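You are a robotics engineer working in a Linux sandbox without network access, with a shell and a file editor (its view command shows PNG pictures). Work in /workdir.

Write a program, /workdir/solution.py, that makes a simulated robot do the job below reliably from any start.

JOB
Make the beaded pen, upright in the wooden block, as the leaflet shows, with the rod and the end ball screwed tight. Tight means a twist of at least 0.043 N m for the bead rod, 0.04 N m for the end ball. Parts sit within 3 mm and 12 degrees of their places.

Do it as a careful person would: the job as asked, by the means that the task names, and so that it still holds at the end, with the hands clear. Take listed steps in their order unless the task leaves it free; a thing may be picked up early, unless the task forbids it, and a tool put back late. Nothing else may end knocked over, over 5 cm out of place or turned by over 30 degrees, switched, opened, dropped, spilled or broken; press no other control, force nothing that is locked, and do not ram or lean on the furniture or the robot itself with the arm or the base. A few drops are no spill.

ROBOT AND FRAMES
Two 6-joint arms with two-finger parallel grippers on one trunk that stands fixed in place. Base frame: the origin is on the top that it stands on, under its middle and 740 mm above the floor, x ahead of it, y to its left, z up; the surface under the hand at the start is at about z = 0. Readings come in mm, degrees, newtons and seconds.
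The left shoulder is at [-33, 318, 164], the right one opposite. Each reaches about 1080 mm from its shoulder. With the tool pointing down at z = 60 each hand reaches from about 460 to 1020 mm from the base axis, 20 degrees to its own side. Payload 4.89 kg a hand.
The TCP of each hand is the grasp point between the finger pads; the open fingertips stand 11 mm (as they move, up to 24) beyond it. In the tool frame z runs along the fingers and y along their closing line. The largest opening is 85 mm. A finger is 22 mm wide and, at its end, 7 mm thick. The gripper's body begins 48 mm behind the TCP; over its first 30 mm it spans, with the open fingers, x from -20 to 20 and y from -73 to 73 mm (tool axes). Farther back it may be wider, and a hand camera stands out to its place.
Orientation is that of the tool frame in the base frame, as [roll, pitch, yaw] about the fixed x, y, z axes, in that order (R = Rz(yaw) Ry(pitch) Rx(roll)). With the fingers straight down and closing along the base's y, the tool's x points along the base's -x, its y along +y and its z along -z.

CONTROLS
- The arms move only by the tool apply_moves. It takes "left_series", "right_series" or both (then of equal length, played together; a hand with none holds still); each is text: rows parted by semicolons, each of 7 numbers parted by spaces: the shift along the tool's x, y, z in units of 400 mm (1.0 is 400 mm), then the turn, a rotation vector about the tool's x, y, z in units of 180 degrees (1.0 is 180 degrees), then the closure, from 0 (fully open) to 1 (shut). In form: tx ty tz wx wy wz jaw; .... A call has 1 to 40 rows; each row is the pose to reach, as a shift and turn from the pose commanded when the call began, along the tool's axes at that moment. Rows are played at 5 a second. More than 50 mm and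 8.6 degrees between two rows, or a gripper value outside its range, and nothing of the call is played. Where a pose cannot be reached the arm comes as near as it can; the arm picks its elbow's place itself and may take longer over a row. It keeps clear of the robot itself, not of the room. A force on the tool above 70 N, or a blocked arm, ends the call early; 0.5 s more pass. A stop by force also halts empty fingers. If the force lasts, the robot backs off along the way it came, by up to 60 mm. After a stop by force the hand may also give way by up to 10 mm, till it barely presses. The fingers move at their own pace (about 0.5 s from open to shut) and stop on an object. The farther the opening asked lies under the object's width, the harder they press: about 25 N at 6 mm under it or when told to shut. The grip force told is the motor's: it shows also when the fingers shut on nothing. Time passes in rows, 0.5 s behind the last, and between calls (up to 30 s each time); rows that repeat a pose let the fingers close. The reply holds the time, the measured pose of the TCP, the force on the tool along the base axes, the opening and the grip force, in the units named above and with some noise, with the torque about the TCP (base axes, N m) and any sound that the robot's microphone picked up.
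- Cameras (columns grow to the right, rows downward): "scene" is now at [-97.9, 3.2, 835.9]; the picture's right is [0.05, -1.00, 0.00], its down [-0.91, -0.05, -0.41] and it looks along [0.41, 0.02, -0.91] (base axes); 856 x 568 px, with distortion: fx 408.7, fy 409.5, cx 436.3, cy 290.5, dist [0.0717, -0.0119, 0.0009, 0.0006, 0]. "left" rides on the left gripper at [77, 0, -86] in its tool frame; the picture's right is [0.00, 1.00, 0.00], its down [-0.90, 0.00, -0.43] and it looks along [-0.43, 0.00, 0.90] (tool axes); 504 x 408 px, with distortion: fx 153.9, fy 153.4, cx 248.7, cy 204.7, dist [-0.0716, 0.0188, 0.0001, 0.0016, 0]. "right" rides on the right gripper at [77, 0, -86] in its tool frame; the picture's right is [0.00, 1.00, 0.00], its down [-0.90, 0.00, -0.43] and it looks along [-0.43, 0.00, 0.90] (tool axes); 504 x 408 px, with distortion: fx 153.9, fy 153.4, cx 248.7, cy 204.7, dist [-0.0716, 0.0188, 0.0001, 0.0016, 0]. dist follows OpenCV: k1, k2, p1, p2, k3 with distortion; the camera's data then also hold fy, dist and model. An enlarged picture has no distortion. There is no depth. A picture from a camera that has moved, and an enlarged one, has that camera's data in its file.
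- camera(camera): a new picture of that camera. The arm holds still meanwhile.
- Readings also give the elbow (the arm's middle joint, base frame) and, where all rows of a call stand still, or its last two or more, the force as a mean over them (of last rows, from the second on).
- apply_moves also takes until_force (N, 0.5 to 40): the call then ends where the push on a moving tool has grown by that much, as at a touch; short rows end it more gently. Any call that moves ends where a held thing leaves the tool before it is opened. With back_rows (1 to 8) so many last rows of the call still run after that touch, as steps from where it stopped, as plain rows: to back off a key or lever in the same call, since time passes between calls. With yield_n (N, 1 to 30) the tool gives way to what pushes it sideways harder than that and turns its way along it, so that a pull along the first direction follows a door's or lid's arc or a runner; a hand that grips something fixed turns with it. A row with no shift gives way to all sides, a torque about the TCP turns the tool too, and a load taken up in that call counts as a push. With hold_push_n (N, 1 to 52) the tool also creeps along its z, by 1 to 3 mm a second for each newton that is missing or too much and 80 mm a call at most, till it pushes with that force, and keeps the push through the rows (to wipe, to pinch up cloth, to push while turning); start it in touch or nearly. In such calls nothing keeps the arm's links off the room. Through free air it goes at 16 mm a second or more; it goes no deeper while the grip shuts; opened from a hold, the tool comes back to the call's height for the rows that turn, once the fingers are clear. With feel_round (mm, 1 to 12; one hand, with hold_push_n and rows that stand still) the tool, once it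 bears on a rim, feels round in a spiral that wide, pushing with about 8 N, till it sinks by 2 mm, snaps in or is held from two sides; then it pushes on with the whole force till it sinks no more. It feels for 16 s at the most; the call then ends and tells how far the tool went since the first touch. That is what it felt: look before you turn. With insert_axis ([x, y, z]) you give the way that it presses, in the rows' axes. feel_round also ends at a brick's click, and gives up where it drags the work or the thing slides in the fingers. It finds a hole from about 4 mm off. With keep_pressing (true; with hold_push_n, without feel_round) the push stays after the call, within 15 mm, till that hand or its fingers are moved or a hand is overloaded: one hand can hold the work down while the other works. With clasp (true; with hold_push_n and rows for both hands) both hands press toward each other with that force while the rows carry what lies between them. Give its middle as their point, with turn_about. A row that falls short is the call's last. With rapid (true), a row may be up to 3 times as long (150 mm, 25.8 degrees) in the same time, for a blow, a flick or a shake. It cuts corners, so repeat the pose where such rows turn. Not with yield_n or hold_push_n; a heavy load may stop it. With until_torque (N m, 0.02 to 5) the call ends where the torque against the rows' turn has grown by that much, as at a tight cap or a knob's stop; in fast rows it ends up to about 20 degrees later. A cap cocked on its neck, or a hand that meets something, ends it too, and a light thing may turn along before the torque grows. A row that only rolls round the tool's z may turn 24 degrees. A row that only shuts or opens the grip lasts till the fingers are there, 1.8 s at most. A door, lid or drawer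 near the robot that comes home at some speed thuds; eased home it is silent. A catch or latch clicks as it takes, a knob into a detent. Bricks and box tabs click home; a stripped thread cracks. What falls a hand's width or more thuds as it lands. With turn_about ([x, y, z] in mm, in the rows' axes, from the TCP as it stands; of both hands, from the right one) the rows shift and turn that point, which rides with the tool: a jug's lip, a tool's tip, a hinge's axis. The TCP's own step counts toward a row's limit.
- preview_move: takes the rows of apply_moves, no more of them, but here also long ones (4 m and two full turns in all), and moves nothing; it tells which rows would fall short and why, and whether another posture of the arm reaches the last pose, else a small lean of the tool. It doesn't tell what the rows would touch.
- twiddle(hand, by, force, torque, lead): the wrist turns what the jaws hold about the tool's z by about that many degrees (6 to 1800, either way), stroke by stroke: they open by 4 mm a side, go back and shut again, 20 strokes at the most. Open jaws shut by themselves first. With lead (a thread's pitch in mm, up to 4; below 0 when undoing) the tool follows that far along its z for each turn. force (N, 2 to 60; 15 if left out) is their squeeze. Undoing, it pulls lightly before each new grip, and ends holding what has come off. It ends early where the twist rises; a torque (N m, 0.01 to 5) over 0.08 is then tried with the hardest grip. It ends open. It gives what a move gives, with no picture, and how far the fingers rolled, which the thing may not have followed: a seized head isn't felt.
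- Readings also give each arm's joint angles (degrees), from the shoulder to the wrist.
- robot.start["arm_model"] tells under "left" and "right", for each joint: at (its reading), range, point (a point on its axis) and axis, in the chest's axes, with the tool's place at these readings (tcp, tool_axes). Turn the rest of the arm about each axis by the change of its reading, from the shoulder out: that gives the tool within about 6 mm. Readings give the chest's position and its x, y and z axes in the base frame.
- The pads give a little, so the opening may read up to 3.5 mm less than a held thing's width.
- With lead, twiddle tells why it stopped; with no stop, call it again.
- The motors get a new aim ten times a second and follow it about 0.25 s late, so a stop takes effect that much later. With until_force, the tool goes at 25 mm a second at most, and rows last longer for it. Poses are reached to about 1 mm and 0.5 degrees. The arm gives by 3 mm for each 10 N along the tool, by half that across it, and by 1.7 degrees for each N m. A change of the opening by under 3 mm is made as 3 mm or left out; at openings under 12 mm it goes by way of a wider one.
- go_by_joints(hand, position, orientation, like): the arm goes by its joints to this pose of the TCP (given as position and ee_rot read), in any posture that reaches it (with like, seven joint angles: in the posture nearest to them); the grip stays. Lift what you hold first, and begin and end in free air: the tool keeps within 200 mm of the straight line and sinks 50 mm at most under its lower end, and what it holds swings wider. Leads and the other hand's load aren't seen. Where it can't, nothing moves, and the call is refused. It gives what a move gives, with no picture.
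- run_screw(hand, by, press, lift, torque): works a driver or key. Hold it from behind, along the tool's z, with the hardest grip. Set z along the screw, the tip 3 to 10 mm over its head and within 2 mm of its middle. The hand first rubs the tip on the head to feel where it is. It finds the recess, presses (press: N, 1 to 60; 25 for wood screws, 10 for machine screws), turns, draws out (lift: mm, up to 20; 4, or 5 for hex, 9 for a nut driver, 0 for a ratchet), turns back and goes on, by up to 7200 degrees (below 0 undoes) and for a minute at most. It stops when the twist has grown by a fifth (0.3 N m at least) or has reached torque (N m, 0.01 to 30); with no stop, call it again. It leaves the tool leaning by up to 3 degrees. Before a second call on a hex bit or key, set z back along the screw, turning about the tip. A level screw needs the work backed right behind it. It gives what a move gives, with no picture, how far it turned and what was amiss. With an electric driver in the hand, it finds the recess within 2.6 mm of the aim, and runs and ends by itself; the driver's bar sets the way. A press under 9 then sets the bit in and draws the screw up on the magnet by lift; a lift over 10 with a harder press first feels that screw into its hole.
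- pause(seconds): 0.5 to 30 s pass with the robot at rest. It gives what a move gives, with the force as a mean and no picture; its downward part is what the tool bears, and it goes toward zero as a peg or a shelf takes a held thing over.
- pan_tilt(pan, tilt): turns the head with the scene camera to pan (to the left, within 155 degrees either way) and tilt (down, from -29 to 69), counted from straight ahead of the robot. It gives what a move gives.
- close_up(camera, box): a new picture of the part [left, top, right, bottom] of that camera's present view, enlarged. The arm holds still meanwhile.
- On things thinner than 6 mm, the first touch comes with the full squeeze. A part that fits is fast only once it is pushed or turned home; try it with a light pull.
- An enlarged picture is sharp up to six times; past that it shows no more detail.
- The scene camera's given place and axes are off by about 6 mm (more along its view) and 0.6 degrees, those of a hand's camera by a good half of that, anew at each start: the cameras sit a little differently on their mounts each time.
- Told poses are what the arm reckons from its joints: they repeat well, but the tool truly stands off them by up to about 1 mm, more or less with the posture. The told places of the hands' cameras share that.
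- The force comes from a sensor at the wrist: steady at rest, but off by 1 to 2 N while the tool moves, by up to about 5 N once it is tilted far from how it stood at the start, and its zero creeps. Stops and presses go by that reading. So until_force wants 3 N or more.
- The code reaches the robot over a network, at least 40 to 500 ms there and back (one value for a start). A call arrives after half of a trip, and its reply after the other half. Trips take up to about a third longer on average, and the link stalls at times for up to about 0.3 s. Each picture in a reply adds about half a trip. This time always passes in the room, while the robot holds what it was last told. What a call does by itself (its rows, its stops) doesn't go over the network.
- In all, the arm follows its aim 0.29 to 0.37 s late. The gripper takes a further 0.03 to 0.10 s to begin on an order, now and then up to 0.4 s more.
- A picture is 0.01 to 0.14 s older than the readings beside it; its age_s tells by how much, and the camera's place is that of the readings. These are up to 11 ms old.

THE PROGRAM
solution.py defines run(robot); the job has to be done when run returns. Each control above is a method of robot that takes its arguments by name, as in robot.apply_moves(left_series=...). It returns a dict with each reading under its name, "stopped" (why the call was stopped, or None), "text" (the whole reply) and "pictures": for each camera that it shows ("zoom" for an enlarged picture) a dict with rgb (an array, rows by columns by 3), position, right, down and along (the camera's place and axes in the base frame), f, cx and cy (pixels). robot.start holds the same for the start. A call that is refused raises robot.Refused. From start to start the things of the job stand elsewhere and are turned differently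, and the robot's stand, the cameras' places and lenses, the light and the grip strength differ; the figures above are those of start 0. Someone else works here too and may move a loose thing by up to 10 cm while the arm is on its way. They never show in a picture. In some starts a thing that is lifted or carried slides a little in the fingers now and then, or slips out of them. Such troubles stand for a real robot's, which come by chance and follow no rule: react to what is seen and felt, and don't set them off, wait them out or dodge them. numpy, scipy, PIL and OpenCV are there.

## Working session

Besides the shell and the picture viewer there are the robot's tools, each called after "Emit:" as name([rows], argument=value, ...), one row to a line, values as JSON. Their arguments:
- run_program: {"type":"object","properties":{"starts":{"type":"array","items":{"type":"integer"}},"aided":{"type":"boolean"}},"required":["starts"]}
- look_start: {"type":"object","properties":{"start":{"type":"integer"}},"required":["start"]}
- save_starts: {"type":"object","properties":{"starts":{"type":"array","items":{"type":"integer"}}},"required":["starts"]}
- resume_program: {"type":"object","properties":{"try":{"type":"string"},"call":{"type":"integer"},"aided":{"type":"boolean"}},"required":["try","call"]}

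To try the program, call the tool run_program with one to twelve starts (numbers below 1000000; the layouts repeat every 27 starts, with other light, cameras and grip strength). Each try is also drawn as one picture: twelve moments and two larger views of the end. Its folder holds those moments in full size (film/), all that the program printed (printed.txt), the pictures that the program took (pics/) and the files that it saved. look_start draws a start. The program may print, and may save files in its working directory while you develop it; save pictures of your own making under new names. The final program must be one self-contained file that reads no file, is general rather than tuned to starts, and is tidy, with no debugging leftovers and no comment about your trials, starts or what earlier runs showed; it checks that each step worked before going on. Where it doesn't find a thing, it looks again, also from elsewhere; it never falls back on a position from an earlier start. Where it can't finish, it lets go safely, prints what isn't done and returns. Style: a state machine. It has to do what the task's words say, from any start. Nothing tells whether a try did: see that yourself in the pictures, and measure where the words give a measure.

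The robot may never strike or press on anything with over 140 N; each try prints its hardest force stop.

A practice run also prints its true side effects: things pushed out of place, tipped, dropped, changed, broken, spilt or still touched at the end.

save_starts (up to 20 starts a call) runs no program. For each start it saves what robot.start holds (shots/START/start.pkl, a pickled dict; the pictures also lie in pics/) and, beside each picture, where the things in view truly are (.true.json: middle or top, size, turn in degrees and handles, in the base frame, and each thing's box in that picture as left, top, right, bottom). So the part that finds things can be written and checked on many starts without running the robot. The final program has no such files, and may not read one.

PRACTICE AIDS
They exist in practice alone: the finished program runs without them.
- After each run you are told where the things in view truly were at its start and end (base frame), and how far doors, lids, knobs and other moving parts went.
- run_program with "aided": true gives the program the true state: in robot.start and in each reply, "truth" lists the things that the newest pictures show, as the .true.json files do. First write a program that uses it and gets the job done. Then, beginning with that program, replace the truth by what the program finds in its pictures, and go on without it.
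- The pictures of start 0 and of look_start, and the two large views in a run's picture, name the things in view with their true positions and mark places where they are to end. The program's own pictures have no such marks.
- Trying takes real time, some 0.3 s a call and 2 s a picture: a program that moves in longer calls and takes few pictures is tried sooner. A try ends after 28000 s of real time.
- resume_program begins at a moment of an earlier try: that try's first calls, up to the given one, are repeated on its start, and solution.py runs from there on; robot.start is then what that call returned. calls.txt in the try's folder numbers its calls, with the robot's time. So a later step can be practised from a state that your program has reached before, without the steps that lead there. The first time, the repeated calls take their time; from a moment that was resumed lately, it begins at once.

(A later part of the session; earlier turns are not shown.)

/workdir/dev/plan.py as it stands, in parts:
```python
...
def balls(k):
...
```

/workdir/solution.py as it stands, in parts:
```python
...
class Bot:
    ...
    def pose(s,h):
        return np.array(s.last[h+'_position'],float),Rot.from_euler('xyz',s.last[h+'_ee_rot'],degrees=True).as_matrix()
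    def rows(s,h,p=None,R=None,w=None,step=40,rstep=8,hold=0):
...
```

View /workdir/tmp/m.png

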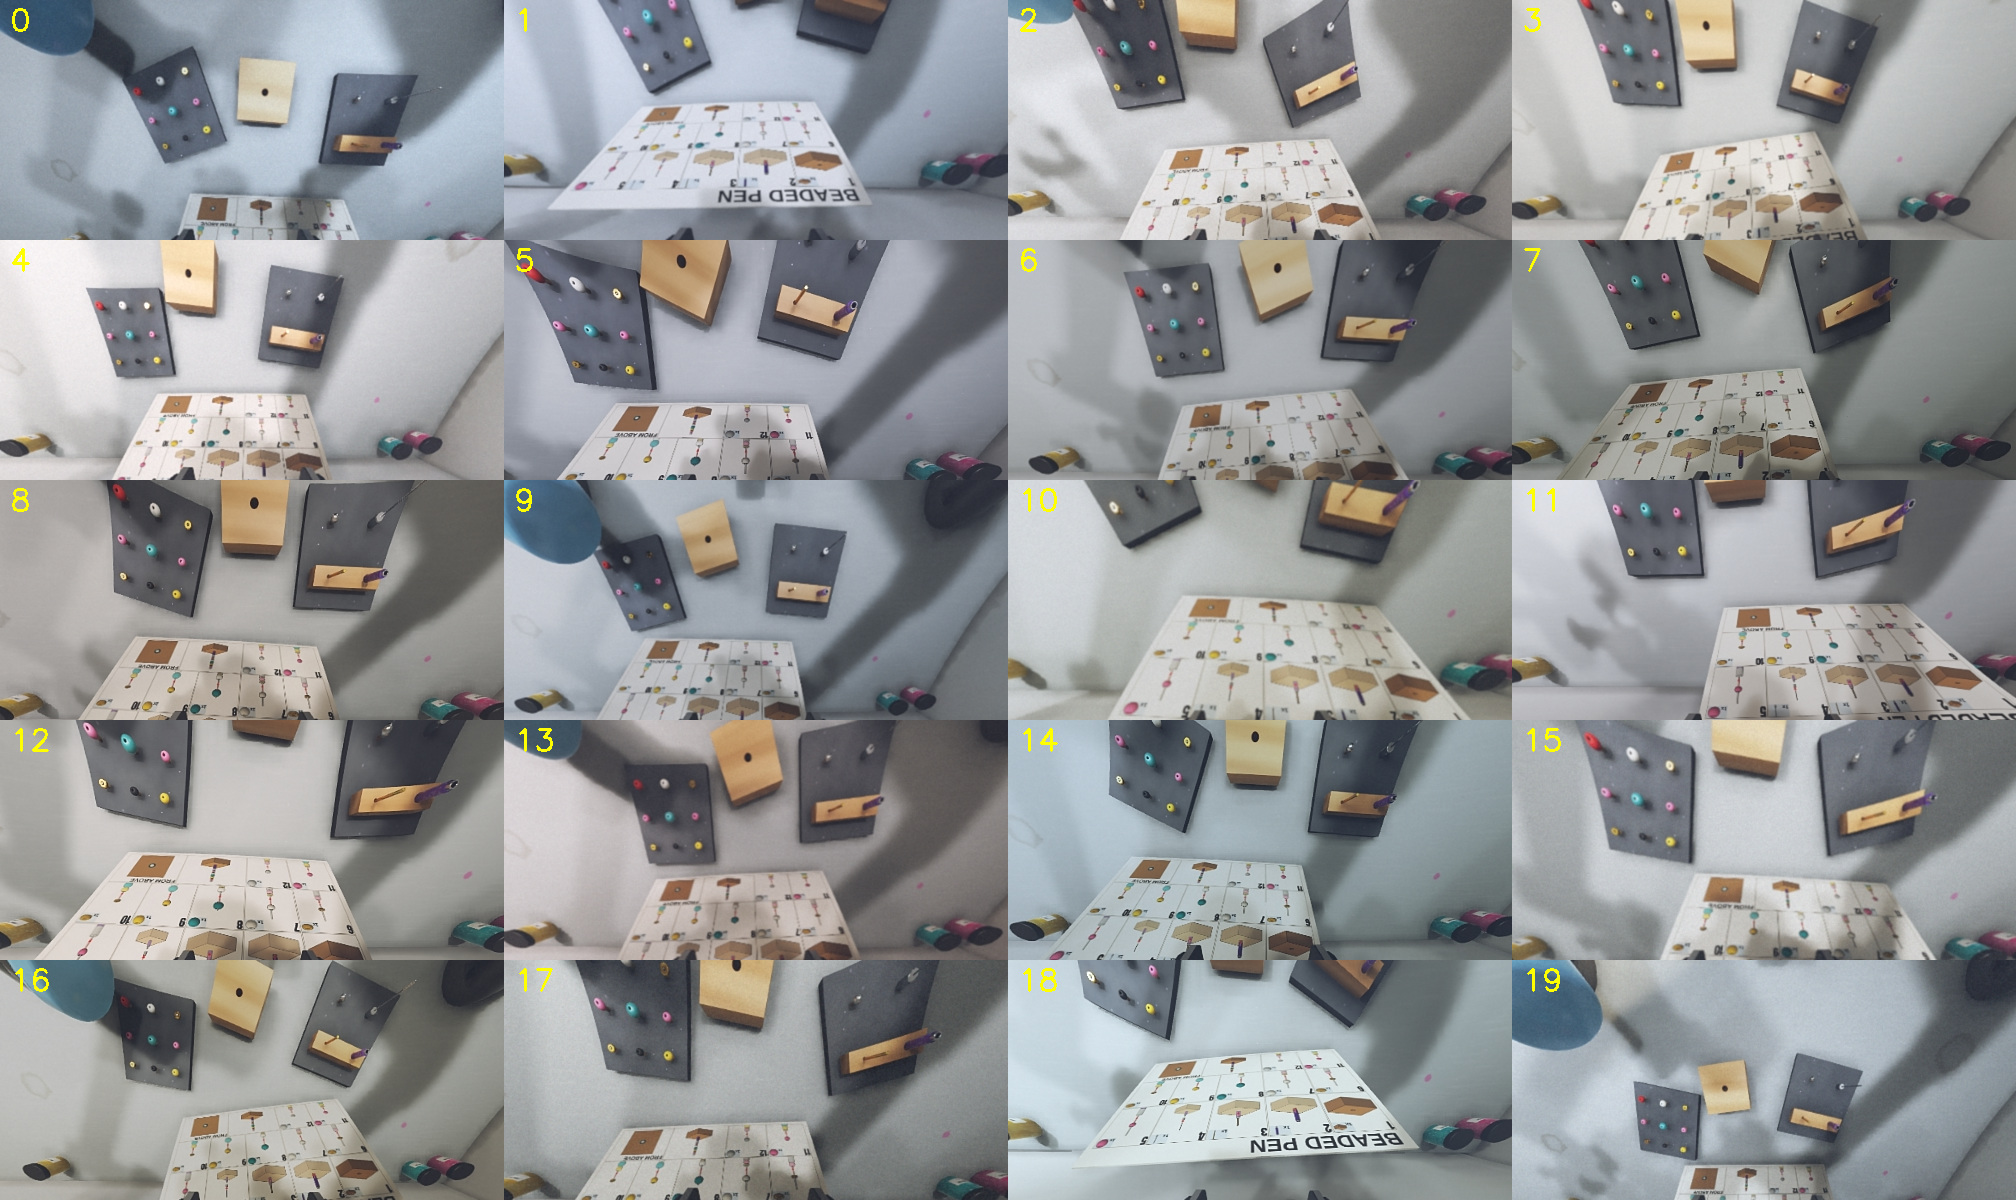

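```bash
cd /workdir; mkdir -p src; cat > src/a_head.py <<'E'
"""Assemble the beaded pen in its wooden block.

Lengths are in mm, angles in degrees, and places in the base frame unless said otherwise.
"""
import cv2
import numpy as np
from scipy.optimize import least_squares, minimize
from scipy.spatial.transform import Rotation

UP = np.array([0.0, 0.0, 1.0])


class Trouble(Exception):
    """A step did not work out; the message says what was seen or felt."""


def heading(azimuth):
    a = np.radians(azimuth)
    return np.array([np.cos(a), np.sin(a), 0.0])


def at_height(point, z):
    return np.array([point[0], point[1], z], float)


def unit(v):
    return v / np.linalg.norm(v)


def apart(a, b):
    """Distance between two points as seen from above."""
    return float(np.hypot(a[0] - b[0], a[1] - b[1]))


def attitude(yaw, lean=0.0):
    """Tool axes with the camera toward azimuth `yaw` and the fingers tipped that way by `lean`."""
    c, s = np.cos(np.radians(lean)), np.sin(np.radians(lean))
    x, z = c * heading(yaw) + s * UP, s * heading(yaw) - c * UP
    return np.column_stack([x, np.cross(z, x), z])


E
cat > src/b_arm.py <<'E'
# --------------------------------------------------------------------------- the arms

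SIDE = {"left": 1, "right": -1}
UPPER_ARM, FOREARM, WRIST_OFFSET, WRIST_LINK, TOOL_LENGTH = 425.0, 392.0, 134.0, 100.0, 242.0
FULL_OPENING = 85.0
FINGERTIP = 24.0
CAMERA_IN_TOOL = np.array([77.0, 0.0, -86.0])
CAMERA_AXES_IN_TOOL = np.array([[0, 1, 0], [-0.903, 0, -0.43], [-0.43, 0, 0.903]]).T


def capsule(a, b, radius):
    """A rounded bar as a chain of balls: rows of x, y, z, radius."""
    a, b = np.asarray(a, float), np.asarray(b, float)
    count = int(np.linalg.norm(b - a) / max(0.6 * radius, 8.0)) + 2
    return np.column_stack([np.linspace(a, b, count), np.full(count, radius)])


def gap(first, second):
    """The least free space between two sets of balls."""
    reach = np.linalg.norm(first[:, None, :3] - second[None, :, :3], axis=2)
    return float((reach - first[:, None, 3] - second[None, :, 3]).min())


MAST = np.vstack([capsule([-10, 0, 0], [-65, 0, 800], 28), capsule([0, 0, 60], [60, 0, 60], 30)])


class Posture:
    """How an arm stands, elbow up, with its tool at a pose; `fits` tells if its joints allow it."""

    def __init__(self, base, place, axes, opening):
        side = np.sign(base[1])
        x, y, z = axes.T
        centre = place - TOOL_LENGTH * z
        reach = max(apart(centre, base), WRIST_OFFSET)
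        swing = np.arctan2(centre[1] - base[1], centre[0] - base[0]) + side * np.arcsin(WRIST_OFFSET / reach)
        ahead = heading(np.degrees(swing))
        inward = side * np.cross(ahead, UP)
        link = unit(side * np.cross(inward, z) + 1e-9)
        wrist = centre - WRIST_LINK * link - WRIST_OFFSET * inward
        out, rise = (wrist - base) @ ahead, wrist[2] - base[2]
        cos_elbow = (out ** 2 + rise ** 2 - UPPER_ARM ** 2 - FOREARM ** 2) / (2 * UPPER_ARM * FOREARM)
        bend = np.arccos(np.clip(cos_elbow, -1, 1))
        lift = np.arctan2(out, rise) - np.arctan2(FOREARM * np.sin(bend), UPPER_ARM + FOREARM * np.cos(bend))
        elbow = base + UPPER_ARM * (np.sin(lift) * ahead + np.cos(lift) * UP)
        pitch = np.degrees(lift + bend + np.arctan2(link[2], link @ ahead))
        roll = np.degrees(np.arctan2(np.cross(link, x) @ z, -link @ x))
        self.neutral_yaw = np.degrees(swing) + 180
        self.fits = (reach > WRIST_OFFSET + 10 and 12 < np.degrees(bend) < 160 and abs(np.degrees(lift)) < 90
                     and pitch > -60 and abs(z @ inward) < 0.975 and abs(roll) < 165)
        self.root = np.vstack([capsule(base - 160 * UP, base - 90 * UP, 72),
                               capsule(base - 40 * UP, base + 20 * UP, 60),
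                               capsule(base, base + 155 * inward, 60),
                               capsule(base + 138 * inward, elbow + 138 * inward, 50)])
        self.limb = np.vstack([capsule(elbow + 150 * inward, elbow + 10 * inward, 58), capsule(elbow, wrist, 42)])
        self.wrist = np.vstack([capsule(wrist - 10 * inward, wrist + WRIST_OFFSET * inward, 42),
                                capsule(centre - 120 * link, centre + 10 * link, 42),
                                capsule(centre - 20 * z, place - 105 * z, 42)])
        half = opening / 2
        self.tool = np.vstack([capsule(place - 70 * z - 38 * y, place - 70 * z + 38 * y, 26),
                               capsule(place - 92 * z + 80 * x, place - 100 * z + 40 * x, 27)]
                              + [capsule(place + 12 * z + s * (half + 4) * y, place - 45 * z + s * (half + 26) * y, 12)
                                 for s in (-1, 1)])
        self.whole = np.vstack([self.root, self.limb, self.wrist, self.tool])

    def room(self, obstacles):
        """The least free space to the arm's own root and to the obstacles; negative if out of reach."""
        if not self.fits:
            return -1000.0
        outer = np.vstack([self.wrist, self.tool])
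        return min(gap(outer, self.root), gap(np.vstack([self.limb, outer]), obstacles))


class Hand:
    """One arm: keeps track of its commanded pose, and turns absolute poses into rows."""

    def __init__(self, robot, name, readings):
        self.robot, self.name, self.readings = robot, name, readings
        self.base = np.array(robot.start["arm_model"][name]["point"][0]) + readings["chest position"]
        self.aim, self.aim_axes = self.place, self.axes
        self.jaw = float(np.clip(1 - self.opening / FULL_OPENING, 0, 1))
        self.camera_shift, self.camera_turn = np.zeros(3), np.eye(3)
        self.yaw = self.lean = 0.0
        self.take_bearings(self.posture().neutral_yaw)

    def reading(self, what):
        return np.array(self.readings[f"{self.name}_{what}"], float)

    @property
    def place(self):
        return self.reading("position")

    @property
    def axes(self):
        return Rotation.from_euler("xyz", self.reading("ee_rot"), degrees=True).as_matrix()

    @property
    def opening(self):
        return float(self.reading("opening"))

    def posture(self, place=None, yaw=None, lean=0.0, opening=30.0):
        if place is None:
            return Posture(self.base, self.place, self.axes, self.opening)
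        return Posture(self.base, np.asarray(place, float), attitude(180 if yaw is None else yaw, lean), opening)

    def take_bearings(self, near_yaw):
        """Set yaw and lean from the readings, with the yaw counted on from `near_yaw`."""
        _, y, z = self.axes.T
        yaw = np.degrees(np.arctan2(y[0], -y[1]))
        self.yaw = near_yaw + (yaw - near_yaw + 180) % 360 - 180
        self.lean = np.degrees(np.arctan2(z @ heading(yaw), -z[2]))

    def play(self, poses, **options):
        """Run one call through the (place, yaw, lean) poses. True if it got to the last one."""
        rows = []
        for place, yaw, lean in poses:
            shift = self.aim_axes.T @ (place - self.aim) / 400
            turn = Rotation.from_matrix(self.aim_axes.T @ attitude(yaw, lean)).as_rotvec() / np.pi
            rows.append(" ".join(f"{v:.6f}" for v in (*shift, *turn, self.jaw)))
        reply = self.robot.apply_moves(**{f"{self.name}_series": ";".join(rows)}, **options)
        self.readings.update(reply)
        place, yaw, lean = poses[-1]
        miss = Rotation.from_matrix(self.axes @ attitude(yaw, lean).T).as_rotvec()
        if reply["stopped"] or np.linalg.norm(self.place - place) > 4 or np.linalg.norm(miss) > 0.035:
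            self.aim, self.aim_axes = self.place, self.axes
            self.take_bearings((self.yaw + yaw) / 2)
            return False
        # The readings scatter about the commanded pose, so its estimate follows them only slowly.
        trust = 0.25 if np.linalg.norm(self.reading("contact_force")) < 3 else 0.0
        self.aim = place + trust * (self.place - place)
        self.aim_axes = Rotation.from_rotvec(trust * miss).as_matrix() @ attitude(yaw, lean)
        self.yaw, self.lean = yaw, lean
        return True

    def slide(self, place=None, yaw=None, lean=None, opening=None, step=40.0, turn_step=8.0, about=None,
              rest=1, **options):
        """Go straight to a pose, or swing round the upright line through `about`. True if it got there."""
        start = np.array([*self.aim, self.yaw, self.lean])
        goal = np.array([*(self.aim if place is None else place),
                         self.yaw if yaw is None else yaw, self.lean if lean is None else lean])
        if opening is not None:
            self.jaw = float(np.clip(1 - opening / FULL_OPENING, 0, 1))
        change = goal - start
        count = int(max(1, np.ceil(np.linalg.norm(change[:3]) / step), np.ceil(np.hypot(*change[3:]) / turn_step)))
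        poses = []
        for row in np.linspace(start, goal, count + 1)[1:]:
            if about is not None:
                row[:3] = about + Rotation.from_rotvec(UP * np.radians(row[3] - start[3])).apply(row[:3] - about)
            poses.append((row[:3], row[3], row[4]))
        per_call = int(min(36, 160 * count / max(np.hypot(*change[3:]), 1e-6)))
        for first in range(0, count, per_call):
            batch = poses[first:first + per_call]
            if not self.play(batch + batch[-1:] * rest, **options):
                return False
        return True

    def go(self, place=None, yaw=None, lean=None, opening=None, **pace):
        """A move through free air, which has to arrive."""
        if not self.slide(place, yaw, lean, opening, **pace):
            raise Trouble(f"the {self.name} hand did not arrive ({self.readings['stopped'] or 'it fell short'})")

    def feel(self, place, force=4.0, step=2.0):
        """Creep toward a place. True if something stopped the hand on the way."""
        return not self.slide(place, step=step, until_force=force)

    def set_fingers(self, opening):
        self.slide(opening=opening, rest=2)
        return self.opening

    def rest(self, seconds=0.5):
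        self.readings.update(self.robot.pause(seconds=seconds))

    def look(self):
        return View(self.robot.camera(camera=self.name)["pictures"][self.name], self)

    def zoom(self, point, times=6.0):
        """An enlarged picture about a point."""
        lens = self.robot.start["pictures"][self.name]
        height, width = lens["rgb"].shape[:2]
        seen = CAMERA_AXES_IN_TOOL.T @ (self.axes.T @ (point - self.place) - CAMERA_IN_TOOL)
        half = np.array([width, height]) / (2 * times)
        middle = np.clip(to_pixels(seen, lens), half, [width, height] - half)
        box = [int(round(v)) for v in (*(middle - half), *(middle + half))]
        return View(self.robot.close_up(camera=self.name, box=box)["pictures"]["zoom"], self)


E
cat > src/c_view.py <<'E'
# --------------------------------------------------------------------------- pictures


def to_pixels(seen, lens):
    """Pixels of points that are given in the camera's own axes."""
    x, y = np.moveaxis(seen[..., :2] / np.maximum(seen[..., 2:], 1.0), -1, 0)
    if "dist" in lens:
        k1, k2, p1, p2, k3 = lens["dist"]
        r2 = x * x + y * y
        radial = 1 + r2 * (k1 + r2 * (k2 + r2 * k3))
        x, y = (x * radial + 2 * p1 * x * y + p2 * (r2 + 2 * x * x),
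                y * radial + 2 * p2 * x * y + p1 * (r2 + 2 * y * y))
    return np.stack([lens["cx"] + lens["f"] * x, lens["cy"] + lens.get("fy", lens["f"]) * y], axis=-1)


def sample(image, pixels):
    """Bilinear values of an image at an N x 2 array of pixels, zero outside."""
    height, width = image.shape[:2]
    inside = (pixels >= 0).all(1) & (pixels[:, 0] < width - 1) & (pixels[:, 1] < height - 1)
    pixels = np.where(inside[:, None], pixels, 0)
    (u, v), (a, b) = pixels.astype(int).T, (pixels % 1).T[:, :, None]
    mixed = ((image[v, u] * (1 - a) + image[v, u + 1] * a) * (1 - b)
             + (image[v + 1, u] * (1 - a) + image[v + 1, u + 1] * a) * b)
    return mixed * inside[:, None]


class View:
    """A hand camera's picture with its corrected pose, and the tool's pose at that moment."""

    def __init__(self, picture, hand):
        self.lens = picture
        self.rgb = picture["rgb"].astype(np.float32)
        self.told_eye = np.array(picture["position"], float)
        self.told_axes = np.column_stack([picture[k] for k in ("right", "down", "along")])
        self.tool_place, self.tool_axes = hand.place, hand.axes
        self.correct(hand.camera_shift, hand.camera_turn)
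        smooth = cv2.GaussianBlur(np.sqrt(self.rgb), (0, 0), 1.1)
        self.slopes = np.dstack([cv2.Sobel(smooth, cv2.CV_32F, *d, ksize=3) / 8 for d in ((1, 0), (0, 1))])

    def correct(self, shift, turn):
        self.eye, self.axes = self.told_eye + self.told_axes @ shift, self.told_axes @ turn

    def pixels(self, points):
        return to_pixels((np.asarray(points, float) - self.eye) @ self.axes, self.lens)

    def ray(self, pixel):
        """The line of sight through a pixel of an enlarged picture."""
        lens = self.lens
        return unit(self.axes @ [(pixel[0] - lens["cx"]) / lens["f"], (pixel[1] - lens["cy"]) / lens["f"], 1])

    def on_level(self, point, z):
        """Where the line of sight through a point meets the height z."""
        return self.eye + (point - self.eye) * (z - self.eye[2]) / (point[2] - self.eye[2])

    def in_tool(self, point):
        return self.tool_axes.T @ (point - self.tool_place)

    def from_tool(self, point):
        return self.tool_place + self.tool_axes @ point

    def trace(self, curves):
        """Pixels and unit normals along curves in space."""
        points, normals = [], []
        for curve in curves:
            line = self.pixels(curve)
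            along = np.gradient(line, axis=0)
            points.append(line)
            normals.append(along[:, ::-1] * [1, -1] / (np.linalg.norm(along, axis=1, keepdims=True) + 1e-9))
        return np.vstack(points), np.vstack(normals)

    @staticmethod
    def edginess(slopes, nx, ny):
        """0 to 1: how clearly an edge with that normal shows."""
        gx, gy = slopes[..., :3], slopes[..., 3:]
        across = np.linalg.norm(gx * nx + gy * ny, axis=-1)
        along = np.linalg.norm(gx * ny - gy * nx, axis=-1)
        strength = np.maximum(across - along, 0)
        return strength / (strength + 0.25)

    def match(self, curves):
        """0 to 1: how well the picture's edges follow the curves."""
        points, normals = self.trace(curves)
        return float(self.edginess(sample(self.slopes, points), normals[:, :1], normals[:, 1:]).mean())

    def find(self, outline, guess, radius):
        """Fit outline(point, eye) within `radius` of a guess, at its height. Gives the point and the match."""
        guess = np.asarray(guess, float)
        points, normals = self.trace(outline(guess, self.eye))
        span = int(radius * self.lens["f"] / np.linalg.norm(guess - self.eye)) + 1
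        margin = 2 * span + 1
        padded = np.pad(self.slopes, ((margin, margin), (margin, margin), (0, 0)))
        votes = np.zeros((margin, margin))
        for (u, v), normal in zip(np.round(points).astype(int) + span + 1, normals):
            window = padded[max(v, 0):v + margin, max(u, 0):u + margin]
            if window.shape[:2] == votes.shape:
                votes += self.edginess(window, *normal)
        row, column = np.unravel_index(votes.argmax(), votes.shape)
        rough = self.on_level(self.eye + self.ray(self.pixels(guess) + [column - span, row - span]), guess[2])
        best = minimize(lambda d: -self.match(outline(rough + [*d, 0], self.eye)), [0, 0], method="Nelder-Mead",
                        options={"initial_simplex": [[0, 0], [0.2, 0], [0, 0.2]], "xatol": 0.01, "fatol": 1e-3})
        return rough + [*best.x, 0], -best.fun

    def plan(self, corner, shape, z, pitch):
        """The picture as a map of the level z: rows run along x and columns along y from `corner`."""
        i, j = np.indices(shape)
        grid = self.pixels(np.dstack([corner[0] + pitch * i, corner[1] + pitch * j, np.full(shape, z)]))
        return cv2.remap(self.rgb, grid.astype(np.float32), None, cv2.INTER_LINEAR, borderValue=(0, 0, 0))


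def crossing(sightings):
    """The point nearest to the lines of sight of (view, point) pairs, and their worst miss."""
    across = [np.eye(3) - np.outer(d, d) for d in (unit(point - view.eye) for view, point in sightings)]
    eyes = [view.eye for view, _ in sightings]
    point = np.linalg.solve(sum(across), sum(a @ eye for a, eye in zip(across, eyes)))
    return point, max(np.linalg.norm(a @ (point - eye)) for a, eye in zip(across, eyes))


def ring(centre, radius, eye, start=-180, end=180):
    """An arc of a level circle; angle 0 is the side nearest to the eye."""
    near = np.arctan2(eye[1] - centre[1], eye[0] - centre[0])
    a = near + np.radians(np.linspace(start, end, max(5, int(radius * (end - start) / 35))))
    return centre + radius * np.column_stack([np.cos(a), np.sin(a), 0 * a])


def flanks(top, radius, length, eye):
    """The two edges of an upright cylinder that hangs down from `top`."""
    across = radius * unit(np.cross(UP, eye - top))
    return [np.linspace(top + s * across, top + s * across - length * UP, max(4, int(length))) for s in (-1, 1)]


def globe(centre, radius, eye):
    """The outline of a ball."""
    sight = unit(centre - eye)
    across = unit(np.cross(UP, sight))
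    a = np.linspace(0, 2 * np.pi, 64)[:, None]
    return centre + radius * (np.cos(a) * across + np.sin(a) * np.cross(sight, across))


E
cat > dev/rec.py <<'E'
# ---- dev recorder
import pickle, time as _time
_REC=[]; _TAG=['']
_V0=View.__init__
def _vinit(self,picture,hand):
    _V0(self,picture,hand)
    import sys
    names=[]; f=sys._getframe(2)
    while f and len(names)<4: names.append(f.f_code.co_name); f=f.f_back
    pic=dict(picture); pic['rgb']=cv2.imencode('.png',picture['rgb'])[1]
    self.idx=len(_REC)
    _REC.append(dict(pic=pic,hand=hand.name,place=hand.place,axes=hand.axes,shift=hand.camera_shift,turn=hand.camera_turn,w=hand.opening,tag=_TAG[0],who=names,time=hand.readings.get('time'),truth=hand.readings.get('truth')))
View.__init__=_vinit
def _dump(): pickle.dump(_REC,open('views.pkl','wb'))
E
cat > dev/collect.py <<'E'
def run(robot):
    try: collect(robot)
    finally: _dump()
def collect(robot):
    rd=dict(robot.start); H={n:Hand(robot,n,rd) for n in SIDE}; L,R=H['left'],H['right']
    TH={}
    def upd(tr):
        for t in tr or []:
            k=t['name']
            if k in('pink bead','gold spacer'):
                k2=[q for q in TH if q.startswith(k) and apart(TH[q]['centre'],t['centre'])<20]
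                k=k2[0] if k2 else k+str(sum(q.startswith(k) for q in TH))
            if k in TH and apart(TH[k]['centre'],t['centre'])>3: print('MOVED',k,TH[k]['centre'],t['centre'],rd['time'])
            TH[k]=t
    upd(rd['truth'])
    def park(h):
        s=SIDE[h.name]; h.go(at_height(h.aim,max(h.aim[2],400))); h.go([200,s*170,520],180-s*45); h.go([20,s*240,570],180-s*70)
        print('park',h.name,rd[h.name+'_joint angles'])
    def P(k,z): upd(rd.get('truth')); return at_height(TH[k]['centre'],z)
    def best_yaw(h,o,place,obst,want=None,lo=90,hi=270):
        ob=np.vstack([MAST,o.posture().whole]+obst); n=h.posture(place).neutral_yaw if want is None else want
        c=[(min(h.posture(place,y).room(ob),35)-abs(y-n)*.05,y,h.posture(place,y).room(ob)) for y in range(lo,hi+1,10)]
        return max(c)[1:]
    for h in H.values(): h.go(at_height(h.aim,400),opening=30)
    park(R)
    for h,o in ((L,R),(R,L)):
        s=SIDE[h.name]
        if h is R: h.go([200,s*170,520],180-s*45)
        h.go([290,-30,400],180,rest=2); _TAG[0]='survey'; h.look()
        B=P('wooden pen block',46)
        n=h.posture(B+[0,0,50]).neutral_yaw
        for dy,z,off in ((0,200,(0,0)),(-100,130,(10,0)),(-100,85,(0,0)),(0,85,(0,20)),(0,130,(40,-30)),(100,85,(0,0)),(100,160,(-10,30))):
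            yaw=n+dy; B=P('wooden pen block',46)
            h.go(at_height(B,z)+attitude(yaw)@[*off,0],yaw,rest=2); _TAG[0]=('hole',B); h.zoom(B)
        h.go(at_height(h.aim,235))
        if h is L:
            C=P('big teal bead',32); h.go(at_height(C,235)+[30,30,0],130,rest=2); _TAG[0]=('beadboard',dict(TH)); h.zoom(C,2.2)
            keys=[(k,TH[k]['centre'][2]) for k in TH if k[-4:]=='bead' and k[:3] not in('red','bla') or k[:-1] in('pink bead','gold spacer')]
        else:
            C=(P('short pen barrel',40)+P('end ball',40))/2; h.go(at_height(C,235)+[30,-30,0],230,rest=2); _TAG[0]=('partsboard',dict(TH)); h.zoom(C,2.0)
            keys=[('short pen barrel',89),('brass ink cartridge',96),('bead rod',114),('end ball',32)]
        for k,z in keys:
            p=P(k,z); pen=[capsule(at_height(B,46),at_height(B,180),9)]
            yaw,room=best_yaw(h,o,p+[0,0,18],pen)
            if room<25: print(k,p,'yaw',yaw,'room',round(room))
            if h is R: h.go(at_height(h.aim,170)); h.go(at_height(p,170),yaw)
            else: h.go(at_height(h.aim,max(h.aim[2],90))); h.go(at_height(p,h.aim[2]),yaw)
            h.go(p+[0,0,42]); _TAG[0]=(k,p); h.zoom(p)
            if k[-1]!='1':
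                y2=yaw+(70 if yaw<180 else -70)
                if h.posture(p+[0,0,42],y2).room(np.vstack([MAST,o.posture().whole]))>25: h.go(yaw=y2); h.zoom(p)
            if h is L and k[-1] in '01' and k[0]=='g':
                ok=h.slide(p+[0,0,24]); 
                if not ok: print('short at',k,h.place,p)
        h.go(at_height(h.aim,235))
        if h is L: park(L)
    print('done',rd['time'])
E
cat src/a_head.py src/b_arm.py src/c_view.py dev/rec.py dev/collect.py > solution.py
python3 - <<'E'
import pickle,numpy as np
exec(open('/workdir/solution.py').read())
class Rb: start=pickle.load(open('/workdir/shots/2/start.pkl','rb'))
rd=dict(Rb.start); L=Hand(Rb,'left',rd); R=Hand(Rb,'right',rd); print(L.yaw,L.lean,R.yaw,L.base,L.posture().neutral_yaw)
for h in (L,R):
  s=SIDE[h.name]
  for p,y in (([200,s*170,520],180-s*45),([20,s*240,570],180-s*70),([290,-30,400],180)):
    q=h.posture(p,y); print(h.name,p,q.fits,q.neutral_yaw,q.room(MAST))
pk=R.posture([20,-240,570],250).whole
print([round(L.posture([179,-349,50],y).room(np.vstack([MAST,pk]))) for y in range(0,271,30)])
print(L.posture([239.5,-13.6,65.4],240,73).room(MAST), R.posture([236.6,-31,108],52,25).fits)
E
```

```text
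180.0 3.447003349556629e-47 180.0 [ 59.8 420.1 164. ] 140.8184963786142
left [200, 170, 520] True 147.1370935977231 211.24295845870233
left [20, 240, 570] True 124.13259078007161 176.2309168927712
left [290, -30, 400] True 132.4574577974116 199.05957019452967
right [200, -170, 520] True 212.82491000240526 211.24295845870233
right [20, -240, 570] True 235.81658806674278 176.2309168927712
right [290, -30, 400] True 222.22777317493825 200.12307759632844
[12, 12, 12, 12, 12, 12, -5, -27, -7, 12]
115.94416174852759 False
```

```bash
cd /workdir && ls -la . src dev runs
```

```text
.:
total 64
drwxr-xr-x  9 agent agent  4096 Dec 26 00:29 .
drwxr-xr-x 22 root  root   4096 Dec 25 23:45 ..
drwxr-xr-x  2 agent agent  4096 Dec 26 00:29 dev
drwxr-xr-x  2 agent agent  4096 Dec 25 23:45 pics
drwxr-xr-x 13 agent agent  4096 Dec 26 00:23 runs
drwxr-xr-x 22 agent agent  4096 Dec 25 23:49 shots
-rw-r--r--  1 agent agent 21378 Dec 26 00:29 solution.py
drwxr-xr-x  2 agent agent  4096 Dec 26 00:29 src
drwxr-xr-x  3 agent agent  4096 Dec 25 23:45 start0
drwxr-xr-x  2 agent agent  4096 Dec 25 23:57 tmp

dev:
total 72
drwxr-xr-x 2 agent agent 4096 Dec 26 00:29 .
drwxr-xr-x 9 agent agent 4096 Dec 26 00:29 ..
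-rw-r--r-- 1 agent agent 3291 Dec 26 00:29 collect.py
-rw-r--r-- 1 agent agent  881 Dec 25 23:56 e1.py
-rw-r--r-- 1 agent agent  863 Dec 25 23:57 e2.py
-rw-r--r-- 1 agent agent 1209 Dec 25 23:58 e3.py
-rw-r--r-- 1 agent agent 1328 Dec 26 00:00 e4.py
-rw-r--r-- 1 agent agent  670 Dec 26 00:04 e5.py
-rw-r--r-- 1 agent agent  964 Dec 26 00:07 e6.py
-rw-r--r-- 1 agent agent 1041 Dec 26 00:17 e7.py
-rw-r--r-- 1 agent agent  983 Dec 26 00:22 e8.py
-rw-r--r-- 1 agent agent 2141 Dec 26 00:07 kin.py
-rw-r--r-- 1 agent agent   32 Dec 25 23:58 last.sh
-rw-r--r-- 1 agent agent 4314 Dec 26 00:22 lib0.py
-rw-r--r-- 1 agent agent  556 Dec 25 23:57 mont.py
-rw-r--r-- 1 agent agent 2972 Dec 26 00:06 plan.py
-rw-r--r-- 1 agent agent  661 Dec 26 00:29 rec.py

runs:
total 52
drwxr-xr-x 13 agent agent 4096 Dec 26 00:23 .
drwxr-xr-x  9 agent agent 4096 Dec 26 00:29 ..
drwxr-xr-x  3 agent agent 4096 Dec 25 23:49 002_start1
drwxr-xr-x  4 agent agent 4096 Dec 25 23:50 003_start1
drwxr-xr-x  4 agent agent 4096 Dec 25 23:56 004_start0
drwxr-xr-x  4 agent agent 4096 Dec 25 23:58 005_start0
drwxr-xr-x  4 agent agent 4096 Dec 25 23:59 006_start0
drwxr-xr-x  4 agent agent 4096 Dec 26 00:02 007_start0
drwxr-xr-x  4 agent agent 4096 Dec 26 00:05 008_start0
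drwxr-xr-x  4 agent agent 4096 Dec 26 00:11 009_start0
drwxr-xr-x  4 agent agent 4096 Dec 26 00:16 010_start0
drwxr-xr-x  4 agent agent 4096 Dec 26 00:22 011_start0
drwxr-xr-x  4 agent agent 4096 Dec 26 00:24 012_start0

src:
total 32
drwxr-xr-x 2 agent agent 4096 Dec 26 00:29 .
drwxr-xr-x 9 agent agent 4096 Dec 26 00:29 ..
-rw-r--r-- 1 agent agent 1072 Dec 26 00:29 a_head.py
-rw-r--r-- 1 agent agent 9593 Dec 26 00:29 b_arm.py
-rw-r--r-- 1 agent agent 6761 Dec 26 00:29 c_view.py
```

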